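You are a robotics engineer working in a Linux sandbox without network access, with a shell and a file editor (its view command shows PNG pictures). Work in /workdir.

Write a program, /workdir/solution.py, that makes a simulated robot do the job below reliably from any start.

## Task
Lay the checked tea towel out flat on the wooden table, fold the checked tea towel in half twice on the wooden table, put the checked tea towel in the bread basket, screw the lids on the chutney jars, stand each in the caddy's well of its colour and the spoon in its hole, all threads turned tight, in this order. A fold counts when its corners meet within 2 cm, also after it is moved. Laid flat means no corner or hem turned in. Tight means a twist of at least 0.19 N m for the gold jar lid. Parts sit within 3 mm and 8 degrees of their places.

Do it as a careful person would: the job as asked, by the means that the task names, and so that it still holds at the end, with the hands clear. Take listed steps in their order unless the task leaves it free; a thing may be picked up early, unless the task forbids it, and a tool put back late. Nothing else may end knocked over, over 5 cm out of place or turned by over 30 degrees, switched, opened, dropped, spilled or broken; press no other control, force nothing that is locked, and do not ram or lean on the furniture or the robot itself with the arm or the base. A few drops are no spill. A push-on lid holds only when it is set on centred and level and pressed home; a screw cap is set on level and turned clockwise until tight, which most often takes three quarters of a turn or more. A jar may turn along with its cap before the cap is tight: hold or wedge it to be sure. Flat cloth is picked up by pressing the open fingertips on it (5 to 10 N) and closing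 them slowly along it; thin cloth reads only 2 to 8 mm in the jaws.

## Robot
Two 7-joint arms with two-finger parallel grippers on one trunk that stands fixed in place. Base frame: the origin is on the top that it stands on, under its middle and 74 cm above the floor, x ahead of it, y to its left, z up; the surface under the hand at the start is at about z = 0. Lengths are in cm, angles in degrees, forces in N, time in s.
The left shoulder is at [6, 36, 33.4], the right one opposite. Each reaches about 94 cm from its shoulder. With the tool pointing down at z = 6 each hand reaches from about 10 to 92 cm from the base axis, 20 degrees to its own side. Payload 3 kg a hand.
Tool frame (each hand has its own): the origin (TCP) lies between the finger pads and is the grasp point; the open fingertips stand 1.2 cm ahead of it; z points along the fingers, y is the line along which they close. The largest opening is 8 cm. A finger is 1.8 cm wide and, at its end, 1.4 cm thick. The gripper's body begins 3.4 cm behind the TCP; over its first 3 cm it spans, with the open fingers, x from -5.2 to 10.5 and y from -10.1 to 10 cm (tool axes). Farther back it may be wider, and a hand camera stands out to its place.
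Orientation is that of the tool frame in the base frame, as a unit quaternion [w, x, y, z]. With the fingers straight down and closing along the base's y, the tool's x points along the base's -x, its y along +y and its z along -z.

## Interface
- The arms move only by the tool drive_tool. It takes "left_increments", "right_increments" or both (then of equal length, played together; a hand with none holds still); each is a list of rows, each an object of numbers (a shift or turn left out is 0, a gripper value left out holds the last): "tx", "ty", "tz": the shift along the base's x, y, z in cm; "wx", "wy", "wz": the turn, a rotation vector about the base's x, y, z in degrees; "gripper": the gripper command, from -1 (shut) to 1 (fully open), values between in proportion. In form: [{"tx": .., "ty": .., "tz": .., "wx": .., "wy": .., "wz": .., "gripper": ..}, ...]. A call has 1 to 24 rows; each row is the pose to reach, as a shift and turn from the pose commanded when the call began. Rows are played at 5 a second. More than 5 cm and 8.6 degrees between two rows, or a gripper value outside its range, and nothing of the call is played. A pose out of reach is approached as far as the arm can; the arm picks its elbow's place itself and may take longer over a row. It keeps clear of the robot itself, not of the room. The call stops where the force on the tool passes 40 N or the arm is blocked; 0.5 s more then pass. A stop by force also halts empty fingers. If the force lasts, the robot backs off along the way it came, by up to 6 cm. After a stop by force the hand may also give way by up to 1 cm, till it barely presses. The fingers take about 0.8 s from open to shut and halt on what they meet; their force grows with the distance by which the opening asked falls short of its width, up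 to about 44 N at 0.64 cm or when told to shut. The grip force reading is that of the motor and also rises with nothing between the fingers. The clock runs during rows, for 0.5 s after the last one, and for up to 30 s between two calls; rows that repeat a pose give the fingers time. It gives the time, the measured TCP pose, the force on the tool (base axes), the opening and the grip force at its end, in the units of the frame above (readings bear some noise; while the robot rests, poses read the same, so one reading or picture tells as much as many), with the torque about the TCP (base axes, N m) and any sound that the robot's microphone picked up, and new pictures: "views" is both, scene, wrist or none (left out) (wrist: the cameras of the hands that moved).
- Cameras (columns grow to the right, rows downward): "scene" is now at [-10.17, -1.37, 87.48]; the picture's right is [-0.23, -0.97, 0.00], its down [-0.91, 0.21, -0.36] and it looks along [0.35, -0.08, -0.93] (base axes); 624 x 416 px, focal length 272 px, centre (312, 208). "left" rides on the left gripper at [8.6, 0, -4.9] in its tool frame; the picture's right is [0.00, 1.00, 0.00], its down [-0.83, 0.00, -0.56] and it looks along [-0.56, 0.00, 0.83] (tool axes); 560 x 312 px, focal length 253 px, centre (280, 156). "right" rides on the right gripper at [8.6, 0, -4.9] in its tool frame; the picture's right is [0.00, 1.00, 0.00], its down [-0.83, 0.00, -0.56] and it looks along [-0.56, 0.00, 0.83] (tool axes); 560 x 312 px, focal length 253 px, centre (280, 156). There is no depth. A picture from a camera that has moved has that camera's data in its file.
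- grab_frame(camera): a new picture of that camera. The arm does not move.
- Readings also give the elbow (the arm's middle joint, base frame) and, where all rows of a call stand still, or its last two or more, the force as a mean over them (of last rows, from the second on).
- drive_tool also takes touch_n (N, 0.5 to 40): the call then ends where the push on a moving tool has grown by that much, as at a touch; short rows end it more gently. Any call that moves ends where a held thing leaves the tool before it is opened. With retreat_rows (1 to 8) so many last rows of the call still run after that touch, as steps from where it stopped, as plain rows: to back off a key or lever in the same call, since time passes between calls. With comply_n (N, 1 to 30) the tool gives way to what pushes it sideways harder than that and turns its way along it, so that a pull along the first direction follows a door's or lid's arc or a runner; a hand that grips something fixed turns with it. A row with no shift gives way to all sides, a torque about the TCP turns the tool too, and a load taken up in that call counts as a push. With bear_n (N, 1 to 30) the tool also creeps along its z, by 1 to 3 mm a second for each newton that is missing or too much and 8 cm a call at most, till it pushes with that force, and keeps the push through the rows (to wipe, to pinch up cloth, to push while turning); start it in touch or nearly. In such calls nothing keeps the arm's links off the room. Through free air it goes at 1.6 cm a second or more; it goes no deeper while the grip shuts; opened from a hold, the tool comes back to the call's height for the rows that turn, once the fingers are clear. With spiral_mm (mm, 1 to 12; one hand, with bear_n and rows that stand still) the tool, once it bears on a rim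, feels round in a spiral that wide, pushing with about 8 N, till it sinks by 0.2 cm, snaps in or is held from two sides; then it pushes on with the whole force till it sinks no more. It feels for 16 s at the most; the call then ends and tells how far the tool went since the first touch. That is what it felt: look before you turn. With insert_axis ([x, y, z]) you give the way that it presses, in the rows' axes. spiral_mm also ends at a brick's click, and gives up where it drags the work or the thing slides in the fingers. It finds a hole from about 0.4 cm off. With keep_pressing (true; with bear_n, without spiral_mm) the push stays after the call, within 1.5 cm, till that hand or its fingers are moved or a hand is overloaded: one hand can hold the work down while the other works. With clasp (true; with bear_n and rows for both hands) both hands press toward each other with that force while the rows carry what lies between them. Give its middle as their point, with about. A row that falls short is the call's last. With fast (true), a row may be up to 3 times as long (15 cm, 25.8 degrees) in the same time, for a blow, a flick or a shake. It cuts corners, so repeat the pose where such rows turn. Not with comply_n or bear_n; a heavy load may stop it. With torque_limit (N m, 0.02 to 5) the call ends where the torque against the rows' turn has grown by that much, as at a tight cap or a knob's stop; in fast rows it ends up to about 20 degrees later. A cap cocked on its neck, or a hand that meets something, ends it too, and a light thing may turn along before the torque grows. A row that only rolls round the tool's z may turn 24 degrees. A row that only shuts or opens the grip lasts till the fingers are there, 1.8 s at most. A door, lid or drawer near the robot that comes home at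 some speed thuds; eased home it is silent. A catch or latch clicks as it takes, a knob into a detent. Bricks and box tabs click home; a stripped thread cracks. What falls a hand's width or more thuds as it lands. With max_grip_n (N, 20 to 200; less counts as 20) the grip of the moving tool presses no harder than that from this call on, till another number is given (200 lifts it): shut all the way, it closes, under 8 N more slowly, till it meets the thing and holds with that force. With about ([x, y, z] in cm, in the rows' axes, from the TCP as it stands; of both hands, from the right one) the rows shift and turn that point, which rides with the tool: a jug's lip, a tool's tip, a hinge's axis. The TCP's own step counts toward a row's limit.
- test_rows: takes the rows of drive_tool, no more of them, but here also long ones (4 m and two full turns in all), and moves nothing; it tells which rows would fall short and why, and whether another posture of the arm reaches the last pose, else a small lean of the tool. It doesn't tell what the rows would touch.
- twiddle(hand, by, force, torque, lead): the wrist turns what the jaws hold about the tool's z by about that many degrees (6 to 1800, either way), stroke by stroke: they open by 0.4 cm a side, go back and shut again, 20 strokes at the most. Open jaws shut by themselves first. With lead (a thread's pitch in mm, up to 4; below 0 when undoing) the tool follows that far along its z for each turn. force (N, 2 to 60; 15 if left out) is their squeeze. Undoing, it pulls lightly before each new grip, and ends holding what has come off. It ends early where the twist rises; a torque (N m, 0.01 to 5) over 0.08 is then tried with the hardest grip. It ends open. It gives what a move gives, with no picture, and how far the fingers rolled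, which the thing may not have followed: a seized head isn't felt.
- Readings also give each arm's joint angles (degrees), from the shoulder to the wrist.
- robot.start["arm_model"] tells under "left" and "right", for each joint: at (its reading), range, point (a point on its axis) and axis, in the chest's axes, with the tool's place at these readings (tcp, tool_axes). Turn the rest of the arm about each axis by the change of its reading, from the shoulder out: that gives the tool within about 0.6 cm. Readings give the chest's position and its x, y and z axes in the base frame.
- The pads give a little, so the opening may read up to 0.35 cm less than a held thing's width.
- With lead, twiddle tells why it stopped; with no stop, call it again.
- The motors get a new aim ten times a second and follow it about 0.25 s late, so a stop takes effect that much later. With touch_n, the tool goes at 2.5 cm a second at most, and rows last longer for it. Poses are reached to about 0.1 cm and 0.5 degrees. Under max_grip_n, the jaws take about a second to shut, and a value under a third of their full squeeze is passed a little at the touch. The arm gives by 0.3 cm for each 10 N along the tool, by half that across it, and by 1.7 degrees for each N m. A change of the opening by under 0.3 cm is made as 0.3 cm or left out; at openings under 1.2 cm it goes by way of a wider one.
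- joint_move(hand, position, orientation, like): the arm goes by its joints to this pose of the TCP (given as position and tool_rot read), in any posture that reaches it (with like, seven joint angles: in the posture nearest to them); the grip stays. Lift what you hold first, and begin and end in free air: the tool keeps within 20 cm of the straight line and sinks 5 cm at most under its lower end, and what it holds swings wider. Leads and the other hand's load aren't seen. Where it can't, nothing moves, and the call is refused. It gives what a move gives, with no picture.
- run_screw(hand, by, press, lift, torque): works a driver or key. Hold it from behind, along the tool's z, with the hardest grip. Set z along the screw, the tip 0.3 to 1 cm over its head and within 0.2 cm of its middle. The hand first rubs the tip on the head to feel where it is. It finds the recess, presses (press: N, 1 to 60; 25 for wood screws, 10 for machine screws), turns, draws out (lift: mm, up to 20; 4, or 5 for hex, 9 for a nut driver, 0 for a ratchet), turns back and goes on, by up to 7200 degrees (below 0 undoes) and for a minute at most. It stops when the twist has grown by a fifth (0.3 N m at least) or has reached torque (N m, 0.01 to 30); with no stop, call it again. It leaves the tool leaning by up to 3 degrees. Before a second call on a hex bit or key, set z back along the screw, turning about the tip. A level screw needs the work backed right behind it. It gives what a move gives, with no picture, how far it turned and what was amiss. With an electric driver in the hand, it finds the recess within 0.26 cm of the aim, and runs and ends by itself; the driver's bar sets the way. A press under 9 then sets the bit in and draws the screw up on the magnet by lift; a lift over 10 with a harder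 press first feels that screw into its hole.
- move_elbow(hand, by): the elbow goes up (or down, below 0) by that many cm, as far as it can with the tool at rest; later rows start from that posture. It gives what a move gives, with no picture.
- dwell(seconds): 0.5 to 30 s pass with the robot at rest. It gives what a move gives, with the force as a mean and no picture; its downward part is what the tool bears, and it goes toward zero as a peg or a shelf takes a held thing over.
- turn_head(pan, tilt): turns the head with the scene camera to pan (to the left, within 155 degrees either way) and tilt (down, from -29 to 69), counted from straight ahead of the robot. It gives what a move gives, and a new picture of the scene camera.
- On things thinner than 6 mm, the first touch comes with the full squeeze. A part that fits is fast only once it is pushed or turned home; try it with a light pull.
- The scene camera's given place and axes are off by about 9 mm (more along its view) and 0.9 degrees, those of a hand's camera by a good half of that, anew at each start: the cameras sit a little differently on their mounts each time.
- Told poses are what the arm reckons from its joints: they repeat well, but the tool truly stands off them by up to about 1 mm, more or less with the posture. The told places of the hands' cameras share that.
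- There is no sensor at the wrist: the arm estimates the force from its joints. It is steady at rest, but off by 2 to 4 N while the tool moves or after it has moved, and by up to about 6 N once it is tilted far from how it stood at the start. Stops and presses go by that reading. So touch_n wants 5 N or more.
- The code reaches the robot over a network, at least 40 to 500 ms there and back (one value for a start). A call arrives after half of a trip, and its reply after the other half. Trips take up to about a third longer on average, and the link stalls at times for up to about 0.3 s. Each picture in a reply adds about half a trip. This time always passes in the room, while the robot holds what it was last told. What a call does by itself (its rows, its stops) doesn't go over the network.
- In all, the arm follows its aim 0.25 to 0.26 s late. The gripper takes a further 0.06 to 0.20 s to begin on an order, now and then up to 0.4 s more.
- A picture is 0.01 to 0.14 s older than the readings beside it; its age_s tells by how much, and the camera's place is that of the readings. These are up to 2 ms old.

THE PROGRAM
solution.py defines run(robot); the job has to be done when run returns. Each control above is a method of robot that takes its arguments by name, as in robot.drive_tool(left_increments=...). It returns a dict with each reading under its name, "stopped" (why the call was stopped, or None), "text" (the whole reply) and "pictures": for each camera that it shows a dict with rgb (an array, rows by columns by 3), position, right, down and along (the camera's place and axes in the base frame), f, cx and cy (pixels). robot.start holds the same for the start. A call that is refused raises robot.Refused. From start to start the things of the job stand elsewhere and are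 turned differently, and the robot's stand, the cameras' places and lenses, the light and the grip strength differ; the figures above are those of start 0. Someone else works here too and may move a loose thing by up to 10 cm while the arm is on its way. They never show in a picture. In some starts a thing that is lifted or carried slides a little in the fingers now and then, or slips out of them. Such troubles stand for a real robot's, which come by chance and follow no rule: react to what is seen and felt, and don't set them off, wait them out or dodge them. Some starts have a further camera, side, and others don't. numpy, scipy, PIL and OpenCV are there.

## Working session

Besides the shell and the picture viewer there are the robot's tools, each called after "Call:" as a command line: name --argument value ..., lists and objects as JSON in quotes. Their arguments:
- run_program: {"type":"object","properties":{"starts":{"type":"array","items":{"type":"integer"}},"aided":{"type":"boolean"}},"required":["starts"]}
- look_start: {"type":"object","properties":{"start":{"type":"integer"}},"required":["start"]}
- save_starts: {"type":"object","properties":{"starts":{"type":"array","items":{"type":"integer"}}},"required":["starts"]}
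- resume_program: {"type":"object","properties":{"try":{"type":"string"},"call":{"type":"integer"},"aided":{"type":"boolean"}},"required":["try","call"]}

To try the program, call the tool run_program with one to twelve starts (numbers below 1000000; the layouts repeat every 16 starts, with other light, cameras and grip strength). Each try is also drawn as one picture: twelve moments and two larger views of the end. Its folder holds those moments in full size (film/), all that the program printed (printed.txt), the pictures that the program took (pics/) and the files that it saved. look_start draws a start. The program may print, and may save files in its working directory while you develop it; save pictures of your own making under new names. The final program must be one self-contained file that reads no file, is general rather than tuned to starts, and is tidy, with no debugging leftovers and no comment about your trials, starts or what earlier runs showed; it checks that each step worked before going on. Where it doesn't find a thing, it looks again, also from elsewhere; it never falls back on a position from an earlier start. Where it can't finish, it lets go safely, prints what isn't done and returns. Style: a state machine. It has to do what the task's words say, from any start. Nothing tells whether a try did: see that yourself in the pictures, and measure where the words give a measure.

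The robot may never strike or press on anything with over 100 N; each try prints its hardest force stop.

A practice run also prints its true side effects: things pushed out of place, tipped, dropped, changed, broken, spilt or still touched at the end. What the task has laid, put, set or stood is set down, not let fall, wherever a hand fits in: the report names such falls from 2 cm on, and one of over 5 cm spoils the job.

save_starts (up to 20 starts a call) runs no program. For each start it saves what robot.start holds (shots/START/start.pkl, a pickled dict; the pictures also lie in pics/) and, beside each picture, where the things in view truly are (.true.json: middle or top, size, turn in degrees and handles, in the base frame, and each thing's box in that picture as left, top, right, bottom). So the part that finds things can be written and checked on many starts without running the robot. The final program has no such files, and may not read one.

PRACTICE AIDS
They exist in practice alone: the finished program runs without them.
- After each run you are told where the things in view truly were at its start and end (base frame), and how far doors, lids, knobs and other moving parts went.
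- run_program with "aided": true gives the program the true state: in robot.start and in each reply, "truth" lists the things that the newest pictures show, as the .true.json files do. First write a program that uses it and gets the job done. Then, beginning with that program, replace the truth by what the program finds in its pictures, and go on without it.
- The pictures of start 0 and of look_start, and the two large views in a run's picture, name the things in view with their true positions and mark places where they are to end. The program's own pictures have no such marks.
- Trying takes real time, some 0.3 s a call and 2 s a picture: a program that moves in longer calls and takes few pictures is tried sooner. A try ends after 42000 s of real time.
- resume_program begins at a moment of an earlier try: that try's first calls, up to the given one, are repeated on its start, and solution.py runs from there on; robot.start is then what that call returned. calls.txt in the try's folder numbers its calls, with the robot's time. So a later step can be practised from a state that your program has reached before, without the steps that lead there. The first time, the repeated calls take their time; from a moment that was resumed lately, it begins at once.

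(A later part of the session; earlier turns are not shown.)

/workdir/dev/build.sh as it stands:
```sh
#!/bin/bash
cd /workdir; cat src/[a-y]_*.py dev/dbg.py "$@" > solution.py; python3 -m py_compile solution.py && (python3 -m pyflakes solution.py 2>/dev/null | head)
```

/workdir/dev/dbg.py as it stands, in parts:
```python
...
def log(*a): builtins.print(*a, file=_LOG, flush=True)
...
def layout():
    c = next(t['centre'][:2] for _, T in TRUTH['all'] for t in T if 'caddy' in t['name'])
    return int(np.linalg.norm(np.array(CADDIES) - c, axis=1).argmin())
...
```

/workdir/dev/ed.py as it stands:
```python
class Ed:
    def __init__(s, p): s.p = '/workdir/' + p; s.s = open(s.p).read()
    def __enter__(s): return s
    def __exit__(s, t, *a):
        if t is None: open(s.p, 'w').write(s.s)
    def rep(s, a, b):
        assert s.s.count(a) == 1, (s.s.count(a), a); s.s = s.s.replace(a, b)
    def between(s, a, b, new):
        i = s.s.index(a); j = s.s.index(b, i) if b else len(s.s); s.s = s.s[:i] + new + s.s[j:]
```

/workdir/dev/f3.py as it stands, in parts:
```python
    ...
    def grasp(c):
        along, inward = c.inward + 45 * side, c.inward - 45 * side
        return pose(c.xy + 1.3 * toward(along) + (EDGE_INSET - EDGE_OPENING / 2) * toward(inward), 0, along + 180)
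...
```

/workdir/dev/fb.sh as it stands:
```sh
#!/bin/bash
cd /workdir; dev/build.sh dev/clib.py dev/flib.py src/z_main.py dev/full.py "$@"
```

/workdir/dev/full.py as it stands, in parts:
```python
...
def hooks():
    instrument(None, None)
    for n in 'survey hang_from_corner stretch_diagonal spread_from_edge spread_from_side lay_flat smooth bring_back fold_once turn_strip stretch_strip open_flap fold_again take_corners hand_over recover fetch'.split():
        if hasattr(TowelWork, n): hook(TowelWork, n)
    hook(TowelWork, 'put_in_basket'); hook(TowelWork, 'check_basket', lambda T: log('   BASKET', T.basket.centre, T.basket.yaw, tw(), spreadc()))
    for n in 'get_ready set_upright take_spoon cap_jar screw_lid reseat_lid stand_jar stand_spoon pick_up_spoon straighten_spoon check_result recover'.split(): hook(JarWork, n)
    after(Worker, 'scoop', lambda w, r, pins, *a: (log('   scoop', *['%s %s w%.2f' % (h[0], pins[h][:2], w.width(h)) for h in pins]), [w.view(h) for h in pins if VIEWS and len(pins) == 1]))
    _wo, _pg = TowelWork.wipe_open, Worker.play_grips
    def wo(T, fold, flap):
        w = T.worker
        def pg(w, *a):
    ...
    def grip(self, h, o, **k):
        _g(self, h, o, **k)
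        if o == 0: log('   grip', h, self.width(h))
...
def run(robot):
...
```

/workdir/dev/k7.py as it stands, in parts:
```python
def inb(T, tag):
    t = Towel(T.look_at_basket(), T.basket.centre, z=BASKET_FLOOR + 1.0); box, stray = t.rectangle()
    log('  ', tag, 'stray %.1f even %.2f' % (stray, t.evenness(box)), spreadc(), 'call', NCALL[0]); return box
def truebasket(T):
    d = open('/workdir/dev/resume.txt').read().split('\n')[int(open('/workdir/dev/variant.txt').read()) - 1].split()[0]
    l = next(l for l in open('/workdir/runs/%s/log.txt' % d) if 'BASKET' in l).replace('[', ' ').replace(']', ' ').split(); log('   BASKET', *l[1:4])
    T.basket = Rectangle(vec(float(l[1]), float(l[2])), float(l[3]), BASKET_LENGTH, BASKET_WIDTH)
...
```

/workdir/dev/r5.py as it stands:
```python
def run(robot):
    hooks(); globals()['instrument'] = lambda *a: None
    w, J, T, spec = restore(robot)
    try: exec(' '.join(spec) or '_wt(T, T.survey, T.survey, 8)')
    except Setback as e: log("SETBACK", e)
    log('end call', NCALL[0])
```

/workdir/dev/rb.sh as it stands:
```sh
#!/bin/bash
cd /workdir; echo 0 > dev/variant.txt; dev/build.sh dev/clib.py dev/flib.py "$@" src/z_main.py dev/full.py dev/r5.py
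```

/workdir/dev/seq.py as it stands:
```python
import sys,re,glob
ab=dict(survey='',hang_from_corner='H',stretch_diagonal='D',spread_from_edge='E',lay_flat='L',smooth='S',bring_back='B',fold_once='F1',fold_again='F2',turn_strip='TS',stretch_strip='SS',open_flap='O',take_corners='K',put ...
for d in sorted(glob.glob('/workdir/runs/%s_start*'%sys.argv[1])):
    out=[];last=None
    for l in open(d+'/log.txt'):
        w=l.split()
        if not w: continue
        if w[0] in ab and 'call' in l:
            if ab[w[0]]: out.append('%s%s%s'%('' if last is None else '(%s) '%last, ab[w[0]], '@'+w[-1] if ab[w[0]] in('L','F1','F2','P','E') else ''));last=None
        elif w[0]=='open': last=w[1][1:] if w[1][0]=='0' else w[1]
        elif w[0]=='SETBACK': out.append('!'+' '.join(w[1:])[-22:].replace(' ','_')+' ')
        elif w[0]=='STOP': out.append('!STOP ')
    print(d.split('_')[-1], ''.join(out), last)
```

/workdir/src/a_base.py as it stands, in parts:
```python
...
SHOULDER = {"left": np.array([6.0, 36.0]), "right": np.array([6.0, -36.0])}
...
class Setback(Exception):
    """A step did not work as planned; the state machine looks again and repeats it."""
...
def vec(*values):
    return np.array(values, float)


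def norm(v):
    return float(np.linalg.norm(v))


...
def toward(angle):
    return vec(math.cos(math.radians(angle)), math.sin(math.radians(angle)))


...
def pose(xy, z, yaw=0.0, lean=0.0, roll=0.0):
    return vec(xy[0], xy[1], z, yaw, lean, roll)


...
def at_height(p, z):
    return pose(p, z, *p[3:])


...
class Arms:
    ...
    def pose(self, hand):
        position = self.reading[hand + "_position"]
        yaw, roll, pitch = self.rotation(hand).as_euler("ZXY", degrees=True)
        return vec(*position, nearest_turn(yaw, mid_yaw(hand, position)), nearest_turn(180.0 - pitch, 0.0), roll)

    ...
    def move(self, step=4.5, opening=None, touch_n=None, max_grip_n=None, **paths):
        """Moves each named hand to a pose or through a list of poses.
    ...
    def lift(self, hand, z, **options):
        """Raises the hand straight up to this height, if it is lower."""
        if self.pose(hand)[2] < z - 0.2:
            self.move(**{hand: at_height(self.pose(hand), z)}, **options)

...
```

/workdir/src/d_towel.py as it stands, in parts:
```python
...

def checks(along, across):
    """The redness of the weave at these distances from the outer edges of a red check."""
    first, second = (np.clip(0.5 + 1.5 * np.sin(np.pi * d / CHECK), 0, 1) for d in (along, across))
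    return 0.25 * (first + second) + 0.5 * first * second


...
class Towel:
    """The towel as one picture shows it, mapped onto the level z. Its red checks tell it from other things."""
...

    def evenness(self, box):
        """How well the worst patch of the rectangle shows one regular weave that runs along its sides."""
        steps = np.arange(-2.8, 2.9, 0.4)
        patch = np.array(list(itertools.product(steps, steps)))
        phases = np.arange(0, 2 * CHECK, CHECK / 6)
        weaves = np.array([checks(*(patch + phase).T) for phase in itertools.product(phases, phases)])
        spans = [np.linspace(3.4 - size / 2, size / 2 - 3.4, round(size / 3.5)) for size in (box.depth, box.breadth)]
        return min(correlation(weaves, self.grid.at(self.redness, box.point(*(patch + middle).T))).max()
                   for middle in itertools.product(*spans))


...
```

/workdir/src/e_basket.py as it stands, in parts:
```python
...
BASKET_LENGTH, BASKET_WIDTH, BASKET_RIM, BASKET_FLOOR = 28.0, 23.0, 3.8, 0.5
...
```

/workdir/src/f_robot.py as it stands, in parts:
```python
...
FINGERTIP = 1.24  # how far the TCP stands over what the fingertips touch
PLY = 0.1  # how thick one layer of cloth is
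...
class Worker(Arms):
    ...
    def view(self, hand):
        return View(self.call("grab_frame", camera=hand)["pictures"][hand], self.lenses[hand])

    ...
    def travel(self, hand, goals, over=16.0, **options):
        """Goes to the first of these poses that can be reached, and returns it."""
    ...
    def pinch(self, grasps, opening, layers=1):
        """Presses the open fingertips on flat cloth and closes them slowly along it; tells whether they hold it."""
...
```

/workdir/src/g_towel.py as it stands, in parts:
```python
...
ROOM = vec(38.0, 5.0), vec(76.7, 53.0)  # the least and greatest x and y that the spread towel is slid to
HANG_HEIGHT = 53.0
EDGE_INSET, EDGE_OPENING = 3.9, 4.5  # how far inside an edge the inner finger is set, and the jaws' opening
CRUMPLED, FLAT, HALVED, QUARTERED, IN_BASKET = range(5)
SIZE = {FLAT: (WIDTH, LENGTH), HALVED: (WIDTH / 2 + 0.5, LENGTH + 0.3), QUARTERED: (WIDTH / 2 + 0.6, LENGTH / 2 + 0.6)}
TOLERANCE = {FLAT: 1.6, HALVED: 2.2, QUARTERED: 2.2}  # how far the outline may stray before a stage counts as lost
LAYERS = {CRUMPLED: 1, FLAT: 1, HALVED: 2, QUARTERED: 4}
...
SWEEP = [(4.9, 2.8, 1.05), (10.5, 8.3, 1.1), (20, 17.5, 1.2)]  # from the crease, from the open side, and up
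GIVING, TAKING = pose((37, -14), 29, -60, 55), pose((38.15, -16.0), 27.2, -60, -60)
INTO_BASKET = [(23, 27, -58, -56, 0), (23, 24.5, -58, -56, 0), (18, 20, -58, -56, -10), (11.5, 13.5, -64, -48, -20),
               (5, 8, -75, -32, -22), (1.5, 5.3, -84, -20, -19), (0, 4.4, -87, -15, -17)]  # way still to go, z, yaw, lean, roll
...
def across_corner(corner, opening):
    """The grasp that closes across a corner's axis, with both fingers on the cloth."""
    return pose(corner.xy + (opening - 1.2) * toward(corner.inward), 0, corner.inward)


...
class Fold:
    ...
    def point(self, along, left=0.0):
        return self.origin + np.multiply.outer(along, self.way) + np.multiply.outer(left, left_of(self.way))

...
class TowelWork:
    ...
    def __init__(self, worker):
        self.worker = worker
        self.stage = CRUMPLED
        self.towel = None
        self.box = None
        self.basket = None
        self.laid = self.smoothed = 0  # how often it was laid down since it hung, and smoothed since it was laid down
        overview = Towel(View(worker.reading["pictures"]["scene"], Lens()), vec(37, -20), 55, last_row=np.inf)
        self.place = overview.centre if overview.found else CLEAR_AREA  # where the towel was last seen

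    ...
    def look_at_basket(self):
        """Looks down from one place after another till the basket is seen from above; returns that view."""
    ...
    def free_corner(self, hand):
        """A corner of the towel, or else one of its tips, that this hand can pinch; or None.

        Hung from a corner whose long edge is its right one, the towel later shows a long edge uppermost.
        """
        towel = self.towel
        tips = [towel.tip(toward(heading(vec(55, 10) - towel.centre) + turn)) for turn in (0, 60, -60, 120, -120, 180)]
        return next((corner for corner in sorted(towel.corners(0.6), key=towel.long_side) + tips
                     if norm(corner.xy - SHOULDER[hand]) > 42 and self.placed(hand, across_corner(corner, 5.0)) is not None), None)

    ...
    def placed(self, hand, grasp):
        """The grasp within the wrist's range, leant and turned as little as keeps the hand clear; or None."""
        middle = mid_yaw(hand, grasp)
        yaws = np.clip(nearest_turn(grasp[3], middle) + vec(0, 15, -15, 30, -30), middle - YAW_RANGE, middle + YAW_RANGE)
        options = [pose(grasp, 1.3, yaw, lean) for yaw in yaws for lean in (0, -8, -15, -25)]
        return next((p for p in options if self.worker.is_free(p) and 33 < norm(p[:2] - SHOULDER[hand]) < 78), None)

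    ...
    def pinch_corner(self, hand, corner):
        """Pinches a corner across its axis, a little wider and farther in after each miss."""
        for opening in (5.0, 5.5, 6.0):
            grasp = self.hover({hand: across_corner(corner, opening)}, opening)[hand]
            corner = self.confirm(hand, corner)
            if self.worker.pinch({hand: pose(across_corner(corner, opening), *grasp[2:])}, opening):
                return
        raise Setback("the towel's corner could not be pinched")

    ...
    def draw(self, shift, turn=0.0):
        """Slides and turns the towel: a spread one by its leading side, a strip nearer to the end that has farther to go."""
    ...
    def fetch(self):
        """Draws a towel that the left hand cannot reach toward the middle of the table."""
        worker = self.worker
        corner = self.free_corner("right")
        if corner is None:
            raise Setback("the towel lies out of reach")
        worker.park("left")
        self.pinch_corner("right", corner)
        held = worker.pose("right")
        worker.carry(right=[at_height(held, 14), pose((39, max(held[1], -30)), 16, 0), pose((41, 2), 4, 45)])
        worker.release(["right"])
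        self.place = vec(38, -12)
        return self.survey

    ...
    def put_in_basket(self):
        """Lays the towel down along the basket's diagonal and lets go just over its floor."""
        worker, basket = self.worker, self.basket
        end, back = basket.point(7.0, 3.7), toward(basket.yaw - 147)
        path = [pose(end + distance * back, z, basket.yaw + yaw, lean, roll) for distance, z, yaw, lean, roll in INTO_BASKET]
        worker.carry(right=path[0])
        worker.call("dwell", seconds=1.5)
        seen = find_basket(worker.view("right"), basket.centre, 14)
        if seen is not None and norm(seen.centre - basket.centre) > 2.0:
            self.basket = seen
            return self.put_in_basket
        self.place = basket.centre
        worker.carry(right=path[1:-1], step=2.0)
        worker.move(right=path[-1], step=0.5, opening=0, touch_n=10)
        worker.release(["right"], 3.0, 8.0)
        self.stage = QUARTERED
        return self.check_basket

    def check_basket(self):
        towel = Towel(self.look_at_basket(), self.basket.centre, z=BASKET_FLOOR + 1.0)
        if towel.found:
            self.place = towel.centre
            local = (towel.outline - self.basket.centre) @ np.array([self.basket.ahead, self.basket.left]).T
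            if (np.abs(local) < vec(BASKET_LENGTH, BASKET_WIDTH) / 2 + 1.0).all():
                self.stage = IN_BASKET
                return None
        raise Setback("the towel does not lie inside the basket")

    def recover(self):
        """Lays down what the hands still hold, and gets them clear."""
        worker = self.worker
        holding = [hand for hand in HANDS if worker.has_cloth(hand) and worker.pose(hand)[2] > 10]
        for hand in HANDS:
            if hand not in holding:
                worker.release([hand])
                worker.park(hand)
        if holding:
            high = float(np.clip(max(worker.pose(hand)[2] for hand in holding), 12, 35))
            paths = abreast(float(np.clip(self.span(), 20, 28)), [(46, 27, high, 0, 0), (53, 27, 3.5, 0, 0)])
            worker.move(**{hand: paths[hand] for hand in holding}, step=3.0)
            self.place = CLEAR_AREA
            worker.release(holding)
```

View /tmp/a.png

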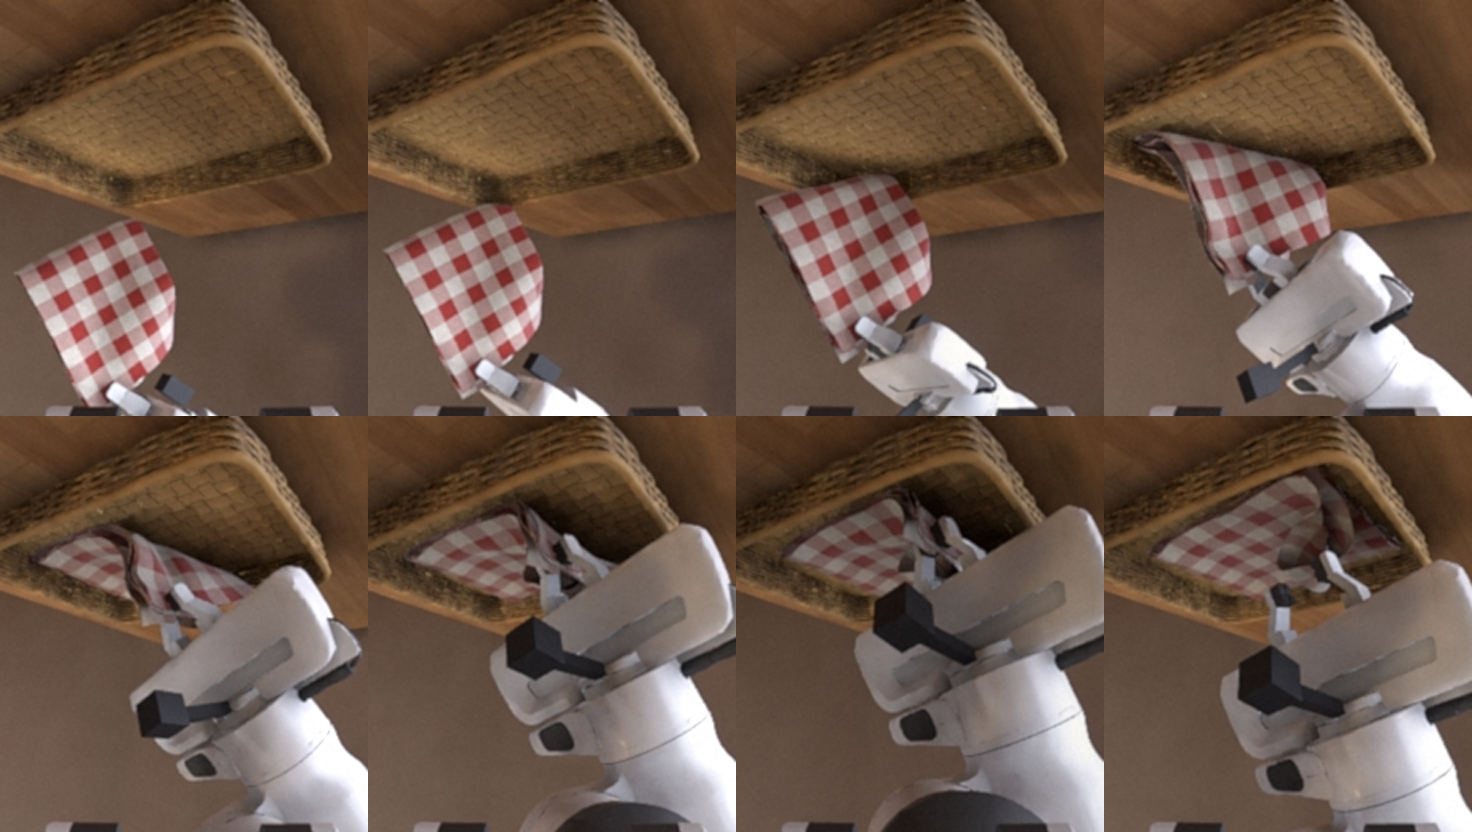

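```bash
cd /workdir && cat >> dev/k7.py <<'EOF'
def layin(T, P=None):
    truebasket(T)
    if P: INTO_BASKET[:] = P
    T.put_in_basket(); return inb(T, 'laid')
def bsweep(T, box, pts, yaw=-45, lean=0, opening=0):
    w = T.worker
    path = [pose(box.point(a, l), BASKET_FLOOR + FINGERTIP + up, box.yaw + yaw, lean) for a, l, up in pts]
    w.travel('right', at_height(path[0], 9), over=12, opening=opening)
    for p in path: w.move(right=p, step=1.0); w.view('right')
    w.lift('right', 12); return inb(T, 'swept')
EOF
cat > dev/resume.txt <<'EOF'
189_start61 0 0 282 b=layin(T); bsweep(T,b,[(-1.5,2,1.05),(2,-1,1.05),(5,-3.6,1.1),(9.3,-7.3,1.2)])
EOF
cat > dev/last.py <<'EOF'
import glob,cv2,numpy as np,sys,os
# last.py n run...: the last n pictures of each run
rows=[]; n=int(sys.argv[1])
for r in sys.argv[2:]:
    for d in sorted(glob.glob('/workdir/runs/%s*'%r)):
        F=sorted(glob.glob(d+'/pics/*.png'),key=lambda f:int(os.path.basename(f).split('_')[0]))[-n:]
        rows.append(np.concatenate([cv2.resize(cv2.imread(f)[:,110:450],None,fx=.75,fy=.75,interpolation=cv2.INTER_AREA) for f in F],1))
cv2.imwrite('/tmp/a.png',np.concatenate(rows))
EOF
dev/rb.sh dev/k7.py
```

```text
(no output)
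```

Call:
resume_program --try "189_start61" --call 282 --aided true

```text
start 61: the program ran to its end; ended at 511 s after 26 calls; force stops 0; side effects: none; picture: runs/199_start61/film.png
truly, at the start (base frame, cm): checked tea towel middle [22.6, -24.2, 1.8], its own corners [[19.6, -16.6, 0.1], [14.1, -22.2, 2.0], [29.0, -35.4, 0.3], [36.9, -20.6, 0.1]], 31% lying open; wooden table top [36.9, -26.2, 0.0], turned -90.0 degrees; bread basket top [20.9, -58.8, 0.5], turned -92.0 degrees; wooden caddy middle [21.2, 2.3, 1.2], turned -99.0 degrees; cilantro chutney jar middle [30.9, 23.8, 3.0], turned -78.0 degrees; tomato chutney jar middle [23.3, 22.2, 3.0], turned -78.0 degrees; chutney spoon middle [20.2, 18.2, 6.3], turned -78.0 degrees; gold jar lid middle [15.7, 20.6, 1.1], turned -78.0 degrees; gold jar lid middle [8.0, 18.9, 1.1], turned -78.0 degrees; leaflet middle [62.4, -24.8, 13.3], turned -96.0 degrees; bread basket middle [20.9, -58.8, 2.0], turned -92.0 degrees
truly, at the end (base frame, cm): checked tea towel middle [21.9, -59.6, 0.9], its own corners [[30.4, -51.4, 0.7], [30.7, -51.5, 0.6], [30.5, -51.5, 1.7], [31.0, -52.0, 0.8]], 26% lying open; wooden table top [36.9, -26.2, 0.0], turned -90.0 degrees; bread basket top [20.9, -58.8, 0.5], turned -92.0 degrees; wooden caddy middle [21.2, 2.3, 1.2], turned -99.0 degrees; cilantro chutney jar middle [30.9, 23.8, 3.0], turned -78.0 degrees; tomato chutney jar middle [23.3, 22.2, 3.0], turned -78.0 degrees; chutney spoon middle [20.2, 18.2, 6.3], turned -78.0 degrees; gold jar lid middle [15.7, 20.6, 1.1], turned -78.0 degrees; gold jar lid middle [8.0, 18.9, 1.1], turned -78.0 degrees; bread basket middle [20.9, -58.8, 2.0], turned -92.0 degrees
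```

```bash
cd /workdir && grep 'stray\|SETB\|STOP' runs/199_start61/log.txt | cut -c1-200; python3 dev/last.py 6 199_
```

```text
   laid stray 0.4 even 0.37 SPREAD 1.29 call 294
   swept stray 0.2 even 0.94 SPREAD 1.14 call 308
```

View /tmp/a.png

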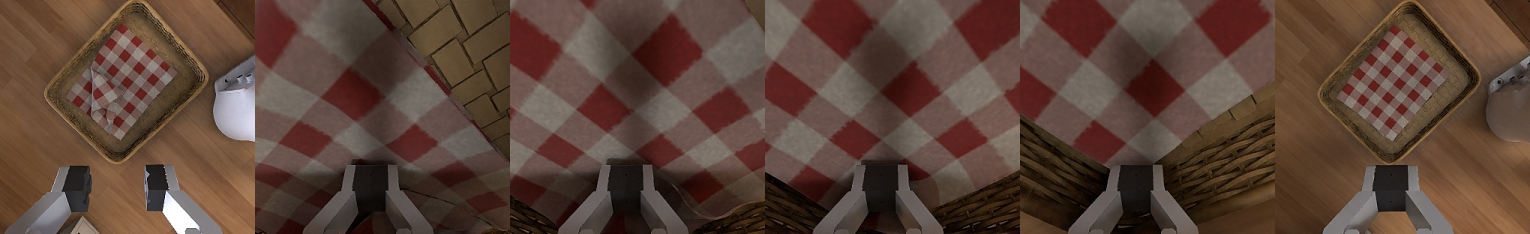

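```bash
cd /workdir && cat > /tmp/e1.py <<'EOF'
exec(open('/workdir/dev/ed.py').read())
with Ed('src/d_towel.py') as e:
    e.rep('''    def evenness(self, box):''', '''    def notch(self, box):
        """How wide the step is that layers which don't meet leave at the rectangle's far left corner."""
        first, second = (self.outline[(self.outline @ toward(box.yaw + turn)).argmax()] for turn in (20, 70))
        return norm(first - second)

    def evenness(self, box):''')
with Ed('src/g_towel.py') as e:
    e.rep("HALVED: 2.2, QUARTERED: 2.2}", "HALVED: 2.2, QUARTERED: 1.3}")
    e.rep('''GIVING, TAKING =''', '''SWEEP_IN_BASKET = [(-1.5, 2.0, 1.05), (5.0, -3.6, 1.1), (9.3, -7.3, 1.2)]  # ahead and left of the towel's middle, and up
GIVING, TAKING =''')
    e.rep('''        self.stage = QUARTERED
        return self.check_basket
''', '''        self.smoothed = 0
        return self.check_basket
''')
    e.between('''    def check_basket(self):''', '''    def recover(self):''', '''    def check_basket(self):
        self.towel = towel = Towel(self.look_at_basket(), self.basket.centre, z=BASKET_FLOOR + 1.0)
        if not towel.found or not self.basket.contains(towel.outline, 1.0):
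            raise Setback("the towel does not lie inside the basket")
        self.place = towel.centre
        misfit, evenness = self.misfit(QUARTERED), towel.evenness(self.box)
        if evenness < 0.72 and misfit < 6 and self.smoothed < 2:
            return self.smooth_in_basket
        if evenness < 0.5 or misfit > 2.2 or towel.notch(self.box) > 2.1:
            raise Setback("the towel's folds did not hold in the basket")
        self.stage = IN_BASKET
        return None

    def smooth_in_basket(self):
        """Sweeps a corner of the upper half open that curled over while the towel hung."""
        worker, box = self.worker, self.box
        self.smoothed += 1
        path = [pose(self.basket.clip(box.point(ahead, left), 3.4), BASKET_FLOOR + FINGERTIP + up, box.yaw - 45)
                for ahead, left, up in SWEEP_IN_BASKET]
        with contextlib.suppress(OutOfReach):
            worker.travel("right", at_height(path[0], 9), over=12, opening=0)
            worker.move(right=path, step=1.0)
        worker.lift("right", 12)
        return self.check_basket

''')
    e.rep('''            if self.worker.pinch({hand: pose(across_corner(corner, opening), *grasp[2:])}, opening):''',
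          '''            below = BASKET_FLOOR if self.basket is not None and self.basket.contains(grasp[:2]) else 0.0
            if self.worker.pinch({hand: pose(across_corner(corner, opening), *grasp[2:])}, opening, 1 + below / PLY):''')
    e.rep('''                     if norm(corner.xy - SHOULDER[hand]) > 42 and self.placed(hand, across_corner(corner, 5.0)) is not None), None)''',
          '''                     if norm(corner.xy - SHOULDER["left"]) > 42 and self.placed(hand, across_corner(corner, 5.0)) is not None), None)''')
    e.rep("33 < norm(p[:2] - SHOULDER[hand]) < 78", "24 < norm(p[:2] - SHOULDER[hand]) < 78")
    e.rep("[at_height(held, 14), pose((39, max(held[1], -30)), 16, 0), pose((41, 2), 4, 45)]", "[at_height(held, 14), pose((40, max(held[1], -40)), 28, 0), pose((42, 2), 4, 45)]")
with Ed('src/d_towel.py') as e:
    e.rep('''

def checks(along, across):''', '''
    def local(self, xy):
        return (xy - self.centre) @ np.array([self.ahead, self.left]).T

    def contains(self, xy, margin=0.0):
        return bool((np.abs(self.local(xy)) < vec(self.depth, self.breadth) / 2 + margin).all())

    def clip(self, xy, inset):
        """The nearest point that lies at least this far inside."""
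        room = vec(self.depth, self.breadth) / 2 - inset
        return self.point(*np.clip(self.local(xy), -room, room))


def checks(along, across):''')
EOF
python3 /tmp/e1.py; grep -n "misfit, evenness =" src/g_towel.py
cat > dev/t1.py <<'EOF'
# forced faults in the towel phase, by layout
LIMIT = (75, 90, False)
_h0 = hooks
def hooks():
    _h0(); once = [True]
    def kind(): return 'QQHDBQPHQBDQQQQQ'[layout()]
    def due(k):
        if once and kind() == k: once.pop(); log('SETBACK forced', k); return True
    def wrap(name, k, act):
        f = getattr(TowelWork, name)
        def g(T):
            if due(k): act(T); T.stage = CRUMPLED; raise Setback('forced')
            return f(T)
        g.__name__ = name; setattr(TowelWork, name, g)
    wrap('take_corners', 'Q', lambda T: T.draw(vec(0, -4.0)))
    wrap('turn_strip', 'H', lambda T: 0)
    wrap('hand_over', 'D', lambda T: T.worker.grip('left', 3.0))
    wrap('put_in_basket', 'P', lambda T: (T.worker.move(right=pose((30, -45), 27, -60, -58, -30)), T.worker.grip('right', 3.0)))
    wrap('check_basket', 'B', lambda T: 0)
EOF
sed -i 's/take_corners hand_over recover fetch/take_corners hand_over recover fetch smooth_in_basket/' dev/full.py; sed -i "s/check_basket='C'/check_basket='C',smooth_in_basket='W'/" dev/seq.py; dev/fb.sh dev/t1.py
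```

```text
580:        misfit, evenness = self.misfit(QUARTERED), towel.evenness(self.box)
```

```bash
cd /workdir && python3 - <<'EOF'
exec(open('/workdir/dev/ed.py').read())
with Ed('src/g_towel.py') as e:
    e.rep("24 < norm(p[:2] - SHOULDER[hand]) < 78", "NEAREST[hand] < norm(p[:2] - SHOULDER[hand]) < 78")
    e.rep("HANG_HEIGHT = 53.0\n", "HANG_HEIGHT = 53.0\nNEAREST = {\"left\": 33.0, \"right\": 24.0}  # how close to its shoulder a hand pinches\n")
EOF
dev/fb.sh dev/t1.py
```

```text
(no output)
```

Call:
run_program --starts '[0,1,2,3,4,5,6,9]' --aided true

```text
start 0: the program ran to its end; ended at 1765 s after 782 calls; force stops 2, the hardest at 42 N; side effects: none; picture: runs/200_start0/film.png
truly, at the start (base frame, cm): checked tea towel middle [22.6, -24.2, 1.8], its own corners [[19.6, -16.6, 0.1], [14.1, -22.2, 2.0], [29.0, -35.4, 0.3], [36.9, -20.6, 0.1]], 31% lying open; wooden table top [36.9, -26.2, 0.0], turned -90.0 degrees; wooden caddy middle [22.1, 2.3, 1.2], turned -101.0 degrees; cilantro chutney jar middle [30.8, 18.6, 3.0], turned -85.0 degrees; tomato chutney jar middle [23.0, 18.0, 3.0], turned -85.0 degrees; chutney spoon middle [19.4, 14.4, 6.3], turned -85.0 degrees; gold jar lid middle [15.2, 17.3, 1.1], turned -85.0 degrees; gold jar lid middle [7.4, 16.6, 1.1], turned -85.0 degrees; bread basket middle [20.7, -56.4, 2.0], turned -77.0 degrees; leaflet middle [64.6, -24.0, 13.3], turned -90.0 degrees
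truly, at the end (base frame, cm): checked tea towel middle [56.2, 29.2, 0.9], its own corners [[68.2, 48.8, 0.1], [44.7, 45.7, 2.2], [45.9, 8.8, 0.1], [65.9, 16.0, 1.2]], 68% lying open; wooden table top [36.9, -26.2, 0.0], turned -90.0 degrees; wooden caddy middle [22.1, 2.3, 1.2], turned -101.0 degrees; cilantro chutney jar middle [30.8, 18.6, 3.0], turned -85.0 degrees; tomato chutney jar middle [23.0, 18.0, 3.0], turned -85.0 degrees; chutney spoon middle [19.4, 14.4, 6.3], turned -85.0 degrees; gold jar lid middle [15.2, 17.3, 1.1], turned -85.0 degrees; gold jar lid middle [7.4, 16.6, 1.1], turned -85.0 degrees; leaflet middle [64.6, -24.0, 13.3], turned -90.0 degrees

start 1: the program ran to its end; ended at 1248 s after 682 calls; force stops 3, the hardest at 77 N; side effects: none; picture: runs/200_start1/film.png
truly, at the start (base frame, cm): checked tea towel middle [22.6, -24.2, 1.8], its own corners [[19.6, -16.6, 0.1], [14.1, -22.2, 2.0], [29.0, -35.4, 0.3], [36.9, -20.6, 0.1]], 31% lying open; wooden table top [36.9, -26.2, 0.0], turned -90.0 degrees; wooden caddy middle [23.9, 1.7, 1.2], turned -74.0 degrees; cilantro chutney jar middle [30.9, 18.0, 3.0], turned -93.0 degrees; tomato chutney jar middle [23.2, 18.5, 3.0], turned -93.0 degrees; chutney spoon middle [19.1, 15.5, 6.3], turned -93.0 degrees; gold jar lid middle [15.4, 18.9, 1.1], turned -93.0 degrees; gold jar lid middle [7.6, 19.4, 1.1], turned -93.0 degrees; leaflet middle [63.5, -19.4, 13.3], turned -84.0 degrees; bread basket middle [16.4, -58.5, 2.0], turned -92.0 degrees
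truly, at the end (base frame, cm): checked tea towel middle [18.3, -59.5, 1.0], its own corners [[26.9, -51.2, 0.8], [27.0, -51.3, 0.6], [26.8, -51.3, 2.2], [27.2, -51.6, 0.8]], 26% lying open; wooden table top [36.9, -26.2, 0.0], turned -90.0 degrees; wooden caddy middle [23.9, 1.7, 1.2], turned -74.0 degrees; cilantro chutney jar middle [30.9, 18.0, 3.0], turned -93.0 degrees; tomato chutney jar middle [23.2, 18.5, 3.0], turned -93.0 degrees; chutney spoon middle [19.1, 15.5, 6.3], turned -93.0 degrees; gold jar lid middle [15.4, 18.9, 1.1], turned -93.0 degrees; gold jar lid middle [7.6, 19.4, 1.1], turned -93.0 degrees; bread basket middle [16.4, -58.5, 2.0], turned -92.0 degrees

start 2: the program ran to its end; ended at 1488 s after 747 calls; force stops 1, the hardest at 50 N; side effects: none; picture: runs/200_start2/film.png
truly, at the start (base frame, cm): checked tea towel middle [22.6, -24.2, 1.8], its own corners [[19.6, -16.6, 0.1], [14.1, -22.2, 2.0], [29.0, -35.4, 0.3], [36.9, -20.6, 0.1]], 31% lying open; wooden table top [36.9, -26.2, 0.0], turned -90.0 degrees; bread basket top [21.6, -57.0, 0.5], turned -86.0 degrees; wooden caddy middle [20.5, 4.9, 1.2], turned -80.0 degrees; cilantro chutney jar middle [31.1, 20.7, 3.0], turned -82.0 degrees; tomato chutney jar middle [23.4, 19.6, 3.0], turned -82.0 degrees; chutney spoon middle [19.9, 15.9, 6.3], turned -82.0 degrees; gold jar lid middle [15.6, 18.5, 1.1], turned -82.0 degrees; gold jar lid middle [7.9, 17.4, 1.1], turned -82.0 degrees; leaflet middle [62.4, -21.5, 13.3], turned -91.0 degrees; bread basket middle [21.6, -57.0, 2.0], turned -86.0 degrees
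truly, at the end (base frame, cm): checked tea towel middle [42.4, 27.9, 0.8], its own corners [[39.4, 2.7, 0.6], [54.5, 19.8, 1.6], [37.7, 50.7, 0.1], [50.2, 33.1, 2.6]], 35% lying open; wooden table top [36.9, -26.2, 0.0], turned -90.0 degrees; bread basket top [21.6, -57.0, 0.5], turned -86.0 degrees; wooden caddy middle [20.5, 4.9, 1.2], turned -80.0 degrees; cilantro chutney jar middle [31.1, 20.7, 3.0], turned -82.0 degrees; tomato chutney jar middle [23.4, 19.6, 3.0], turned -82.0 degrees; chutney spoon middle [19.9, 15.9, 6.3], turned -82.0 degrees; gold jar lid middle [15.6, 18.5, 1.1], turned -82.0 degrees; gold jar lid middle [7.9, 17.4, 1.1], turned -82.0 degrees; narrow dish middle [19.5, 19.1, 1.3], turned -82.0 degrees; leaflet middle [62.4, -21.5, 13.3], turned -91.0 degrees; handwheel middle [29.4, 10.5, -31.6], turned -90.0 degrees

start 3: the program ran to its end; ended at 1361 s after 702 calls; force stops 0; side effects: none; picture: runs/200_start3/film.png
truly, at the start (base frame, cm): checked tea towel middle [22.6, -24.2, 1.8], its own corners [[19.6, -16.6, 0.1], [14.1, -22.2, 2.0], [29.0, -35.4, 0.3], [36.9, -20.6, 0.1]], 31% lying open; wooden table top [36.9, -26.2, 0.0], turned -90.0 degrees; wooden caddy middle [20.5, 2.7, 1.2], turned -87.0 degrees; cilantro chutney jar middle [31.0, 18.0, 3.0], turned -86.0 degrees; tomato chutney jar middle [23.2, 17.5, 3.0], turned -86.0 degrees; chutney spoon middle [19.5, 14.1, 6.3], turned -86.0 degrees; gold jar lid middle [15.4, 17.0, 1.1], turned -86.0 degrees; gold jar lid middle [7.7, 16.5, 1.1], turned -86.0 degrees; leaflet middle [65.6, -25.3, 13.3], turned -88.0 degrees; bread basket middle [21.6, -57.3, 2.0], turned -91.0 degrees
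truly, at the end (base frame, cm): checked tea towel middle [45.9, 45.4, 0.2], its own corners [[65.5, 52.3, 1.2], [65.1, 52.0, -1.1], [25.9, 52.4, 0.0], [26.3, 51.8, 1.7]], 50% lying open; wooden table top [36.9, -26.2, 0.0], turned -90.0 degrees; wooden caddy middle [20.5, 2.7, 1.2], turned -87.0 degrees; cilantro chutney jar middle [31.0, 18.0, 3.0], turned -86.0 degrees; tomato chutney jar middle [23.2, 17.5, 3.0], turned -86.0 degrees; chutney spoon middle [19.5, 14.1, 6.3], turned -86.0 degrees; gold jar lid middle [15.4, 17.0, 1.1], turned -86.0 degrees; gold jar lid middle [7.7, 16.5, 1.1], turned -86.0 degrees; bread basket middle [21.6, -57.3, 2.0], turned -91.0 degrees; leaflet middle [65.6, -25.3, 13.3], turned -88.0 degrees

start 4: the program ran to its end; ended at 1609 s after 728 calls; force stops 1, the hardest at 51 N; side effects: none; picture: runs/200_start4/film.png
truly, at the start (base frame, cm): checked tea towel middle [22.6, -24.2, 1.8], its own corners [[19.6, -16.6, 0.1], [14.1, -22.2, 2.0], [29.0, -35.4, 0.3], [36.9, -20.6, 0.1]], 31% lying open; wooden table top [36.9, -26.2, 0.0], turned -90.0 degrees; bread basket top [20.5, -56.4, 0.5], turned -84.0 degrees; wooden caddy middle [23.6, 2.9, 1.2], turned -89.0 degrees; cilantro chutney jar middle [30.8, 17.1, 3.0], turned -97.0 degrees; tomato chutney jar middle [23.0, 18.1, 3.0], turned -97.0 degrees; chutney spoon middle [18.8, 15.4, 6.3], turned -97.0 degrees; gold jar lid middle [15.3, 19.1, 1.1], turned -97.0 degrees; gold jar lid middle [7.6, 20.1, 1.1], turned -97.0 degrees; leaflet middle [64.7, -18.5, 13.3], turned -90.0 degrees; bread basket middle [20.5, -56.4, 2.0], turned -84.0 degrees
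truly, at the end (base frame, cm): checked tea towel middle [59.4, 29.6, 0.2], its own corners [[74.3, 10.4, 1.5], [44.1, 10.2, 0.8], [43.6, 49.2, 0.8], [73.7, 48.7, 2.0]], 97% lying open; wooden table top [36.9, -26.2, 0.0], turned -90.0 degrees; bread basket top [20.5, -56.6, 0.5], turned -84.0 degrees; wooden caddy middle [23.6, 2.9, 1.2], turned -89.0 degrees; cilantro chutney jar middle [30.8, 17.1, 3.0], turned -97.0 degrees; tomato chutney jar middle [23.0, 18.1, 3.0], turned -97.0 degrees; chutney spoon middle [18.8, 15.4, 6.3], turned -97.0 degrees; gold jar lid middle [15.3, 19.1, 1.1], turned -97.0 degrees; gold jar lid middle [7.6, 20.1, 1.1], turned -97.0 degrees; bread basket middle [20.5, -56.6, 2.0], turned -84.0 degrees

start 5: the program ran to its end; ended at 1616 s after 787 calls; force stops 2, the hardest at 67 N; side effects: none; picture: runs/200_start5/film.png
truly, at the start (base frame, cm): checked tea towel middle [22.6, -24.2, 1.8], its own corners [[19.6, -16.6, 0.1], [14.1, -22.2, 2.0], [29.0, -35.4, 0.3], [36.9, -20.6, 0.1]], 31% lying open; wooden table top [36.9, -26.2, 0.0], turned -90.0 degrees; wooden caddy middle [19.7, 2.0, 1.2], turned -118.0 degrees; cilantro chutney jar middle [31.1, 17.5, 3.0], turned -90.0 degrees; tomato chutney jar middle [23.3, 17.5, 3.0], turned -90.0 degrees; chutney spoon middle [19.4, 14.3, 6.3], turned -90.0 degrees; gold jar lid middle [15.5, 17.5, 1.1], turned -90.0 degrees; gold jar lid middle [7.7, 17.5, 1.1], turned -90.0 degrees; leaflet middle [63.0, -19.5, 13.3], turned -85.0 degrees; bread basket middle [17.9, -57.8, 2.0], turned -83.0 degrees
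truly, at the end (base frame, cm): checked tea towel middle [43.7, 28.9, 0.5], its own corners [[42.0, 3.7, 2.0], [58.8, 24.1, 0.7], [33.1, 51.7, -0.1], [55.4, 34.7, 1.5]], 51% lying open; wooden table top [36.9, -26.2, 0.0], turned -90.0 degrees; wooden caddy middle [19.7, 2.0, 1.2], turned -118.0 degrees; cilantro chutney jar middle [31.1, 17.5, 3.0], turned -90.0 degrees; tomato chutney jar middle [23.3, 17.5, 3.0], turned -90.0 degrees; chutney spoon middle [19.4, 14.3, 6.3], turned -90.0 degrees; gold jar lid middle [15.5, 17.5, 1.1], turned -90.0 degrees; gold jar lid middle [7.7, 17.5, 1.1], turned -90.0 degrees; narrow dish middle [19.4, 17.5, 1.3], turned -90.0 degrees; leaflet middle [63.0, -19.5, 13.3], turned -85.0 degrees

start 6: the program ran to its end; ended at 805 s after 651 calls; force stops 0; side effects: none; picture: runs/200_start6/film.png
truly, at the start (base frame, cm): checked tea towel middle [22.6, -24.2, 1.8], its own corners [[19.6, -16.6, 0.1], [14.1, -22.2, 2.0], [29.0, -35.4, 0.3], [36.9, -20.6, 0.1]], 31% lying open; wooden table top [36.9, -26.2, 0.0], turned -90.0 degrees; bread basket top [22.2, -57.5, 0.5], turned -87.0 degrees; wooden caddy middle [20.6, 4.2, 1.2], turned -80.0 degrees; cilantro chutney jar middle [31.3, 18.7, 3.0], turned -92.0 degrees; tomato chutney jar middle [23.5, 18.9, 3.0], turned -92.0 degrees; chutney spoon middle [19.5, 15.8, 6.3], turned -92.0 degrees; gold jar lid middle [15.7, 19.1, 1.1], turned -92.0 degrees; gold jar lid middle [7.9, 19.3, 1.1], turned -92.0 degrees; leaflet middle [63.0, -21.8, 13.3], turned -87.0 degrees; bread basket middle [22.2, -57.5, 2.0], turned -87.0 degrees
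truly, at the end (base frame, cm): checked tea towel middle [28.5, -44.5, 2.9], its own corners [[36.0, -40.5, 0.4], [36.4, -40.6, 0.3], [28.7, -38.4, 3.3], [36.0, -41.0, 0.5]], 14% lying open; wooden table top [36.9, -26.2, 0.0], turned -90.0 degrees; bread basket top [22.2, -57.5, 0.5], turned -87.0 degrees; wooden caddy middle [20.6, 4.2, 1.2], turned -80.0 degrees; cilantro chutney jar middle [31.3, 18.7, 3.0], turned -92.0 degrees; tomato chutney jar middle [23.5, 18.9, 3.0], turned -92.0 degrees; chutney spoon middle [19.5, 15.8, 6.3], turned -92.0 degrees; gold jar lid middle [15.7, 19.1, 1.1], turned -92.0 degrees; gold jar lid middle [7.9, 19.3, 1.1], turned -92.0 degrees; bread basket middle [22.2, -57.5, 2.0], turned -87.0 degrees; leaflet middle [63.0, -21.8, 13.3], turned -87.0 degrees

start 9: the program ran to its end; ended at 1492 s after 751 calls; force stops 0; side effects: none; picture: runs/200_start9/film.png
truly, at the start (base frame, cm): checked tea towel middle [22.6, -24.2, 1.8], its own corners [[19.6, -16.6, 0.1], [14.1, -22.2, 2.0], [29.0, -35.4, 0.3], [36.9, -20.6, 0.1]], 31% lying open; wooden table top [36.9, -26.2, 0.0], turned -90.0 degrees; wooden caddy middle [20.8, 2.0, 1.2], turned -101.0 degrees; cilantro chutney jar middle [31.1, 17.5, 3.0], turned -90.0 degrees; tomato chutney jar middle [23.3, 17.5, 3.0], turned -90.0 degrees; chutney spoon middle [19.4, 14.3, 6.3], turned -90.0 degrees; gold jar lid middle [15.5, 17.5, 1.1], turned -90.0 degrees; gold jar lid middle [7.7, 17.5, 1.1], turned -90.0 degrees; leaflet middle [63.1, -25.7, 13.3], turned -81.0 degrees; bread basket middle [21.0, -57.7, 2.0], turned -86.0 degrees
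truly, at the end (base frame, cm): checked tea towel middle [58.9, 29.8, 0.2], its own corners [[74.4, 49.3, 0.1], [45.2, 47.5, 1.2], [42.8, 10.7, 0.9], [73.6, 9.8, 0.1]], 98% lying open; wooden table top [36.9, -26.2, 0.0], turned -90.0 degrees; wooden caddy middle [20.8, 2.0, 1.2], turned -101.0 degrees; cilantro chutney jar middle [31.1, 17.5, 3.0], turned -90.0 degrees; tomato chutney jar middle [23.3, 17.5, 3.0], turned -90.0 degrees; chutney spoon middle [19.4, 14.3, 6.3], turned -90.0 degrees; gold jar lid middle [15.5, 17.5, 1.1], turned -90.0 degrees; gold jar lid middle [7.7, 17.5, 1.1], turned -90.0 degrees; bread basket middle [21.0, -57.7, 2.0], turned -86.0 degrees; leaflet middle [63.1, -25.7, 13.3], turned -81.0 degrees
```

```bash
cd /workdir; python3 dev/seq.py 200 | sed 's/@[0-9]*//g'
```

```text
start0 (.31) HD(.49) E(.71) L(.98) B(1.00) F1(.51) TS(.51) B(.51) F2O(.26) B!forced_Q (.26) r(.25) HD(.37) E(.34) HD!STOP !e_from_after_the_stop) (.33) r(.41) HD(.30) E(.23) HD(.31) E(.53) HD(.34) E(.60) L(.72) HD(.37) E(.53) HD!_3.0,_-90.0,_0.0,_0.0] (.28) r(.29) HD(.27) E(.48) HD!STOP !e_from_after_the_stop) (.37) r(.79) HD(.32) E(.52) HD(.45) E .49
start1 (.31) HD(.47) E(.68) L(.98) S(1.00) F1!STOP !STOP !STOP (.51) TS(.51) B(.51) F2O(.26) B!forced_Q (.27) r(.26) HD!_end_is_not_to_be_seen (.16) r(.15) H!STOP D!_the_hand_at_the_towel (.23) r(.19) HD(.34) E(.41) HD(.51) E(.64) L(.88) S(.97) S!_the_hand_at_the_towel r(.97) L(.93) S(.98) B(.97) F1!STOP !STOP (.50) TS(.51) B(.51) B(.50) B(.51) F2O(.26) B(.27) KPCWCWr None
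start2 (.31) HD(.46) E(.68) L(.98) S(1.00) F1!forced_H (.51) r(.51) L!STOP (.52) L(.49) HD(.34) E(.50) HD(.31) E(.40) HD(.34) E(.61) HD!STOP !ld_thing_left_the_tool (.35) r(.15) HD(.34) E(.29) HD(.37) E(.27) HD!_end_is_not_to_be_seen (.21) r(.17) HD!_end_is_not_to_be_seen (.15) r(.15) HD!_end_is_not_to_be_seen (.20) r(.15) H!STOP D!_the_hand_at_the_towel (.24) r(.20) HD(.41) E(.47) H!STOP D(.30) E(.39) HD(.29) E .35
start3 (.31) HD(.46) E(.67) L(.96) B(.99) B(.99) F1!STOP (.51) TS(.51) B(.51) B(.51) F2O(.26) B(.27) K!forced_D r(.22) HD!_end_is_not_to_be_seen (.19) r(.16) HD(.35) E(.45) HD(.35) E(.58) HD(.40) E(.47) HD(.41) E(.67) L!l_could_not_be_pinched r(.69) L(.92) S(.96) S(.97) L(.95) S(.96) S(.99) B(.98) F1(.51) TS(.51) B(.51) B(.50) r None
start4 (.31) HD(.43) E(.67) L(.97) S(1.00) F1(.51) TS(.51) B(.50) F2O(.25) B(.26) KP!forced_B r(.26) HT!STOP (.22) HD!_the_hand_at_the_towel (.22) r(.18) HD(.24) E(.39) HD(.39) E(.53) HD(.41) E(.68) L!STOP (.96) S(.99) B(.99) F1(.50) TS(.51) B(.49) F2O(.28) HD(.41) E(.83) L(.96) S(.98) S(.98) B(.97) r None
start5 (.31) HD(.45) E(.71) L(.97) B(.99) F1!STOP (.51) TS(.51) B(.50) B(.51) F2O(.27) B!forced_Q (.27) r(.27) HD(.33) E(.66) HD(.49) E(.55) L(.53) HD(.34) E(.49) HD!STOP !e_from_after_the_stop) (.27) r(.49) L!STOP (.51) L(.51) HD(.27) E(.52) HD(.43) E(.52) L!STOP (.52) HD(.36) E(.54) HD!_3.0,_-90.0,_0.0,_0.0] (.23) r(.26) HD!_3.0,_-90.0,_0.0,_0.0] (.20) r(.22) HD(.24) E .48
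start6 (.31) H!3.0,_-146.0,_0.0,_0.0] r(.31) HD(.41) E(.69) L(.98) B(.99) F1(.51) TS(.51) B(.51) B(.52) F2O(.26) B(.27) K!forced_P r(.14) HT!3.0,_-100.1,_0.0,_0.0] r(.14) HT!13.0,_167.0,_0.0,_0.0] r(.14) HT!13.0,_166.9,_0.0,_0.0] r(.14) HT!3.0,_-102.3,_0.0,_0.0] r(.14) HT!13.0,_166.8,_0.0,_0.0] r(.14) HT!13.0,_166.6,_0.0,_0.0] r(.14) HT!3.0,_-102.2,_0.0,_0.0] r(.14) HT!13.0,_167.0,_0.0,_0.0] r(.14) HT!3.0,_-102.5,_0.0,_0.0] r(.14) HT!3.0,_-102.3,_0.0,_0.0] r(.14) HT!13.0,_166.8,_0.0,_0.0] r(.14) HT!13.0,_167.1,_0.0,_0.0] r(.14) HT!13.0,_166.8,_0.0,_0.0] r(.14) HT!13.0,_167.0,_0.0,_0.0] r(.14) r None
start9 (.31) HD!no_longer_where_it_was (.36) r(.33) HD(.35) E(.60) HD(.30) E(.34) HD(.34) E(.50) HD!12.0,_-91.6,_3.2,_0.4] (.31) r(.74) HD(.37) E(.53) HD!_the_hand_at_the_towel (.28) r(.27) HD(.38) E(.54) HD(.29) E(.26) HD!STOP (.29) E(.61) HD(.31) E(.53) HD(.43) E!STOP (.78) L(.87) S(.89) S(.90) L(.97) S(.98) S!_the_hand_at_the_towel r(.98) L(.96) B(.98) F1!the_hands_at_the_towel r(.98) F1!the_hands_at_the_towel r(.98) F1!the_hands_at_the_towel r(.98) F1!the_hands_at_the_towel r(.98) r None
```

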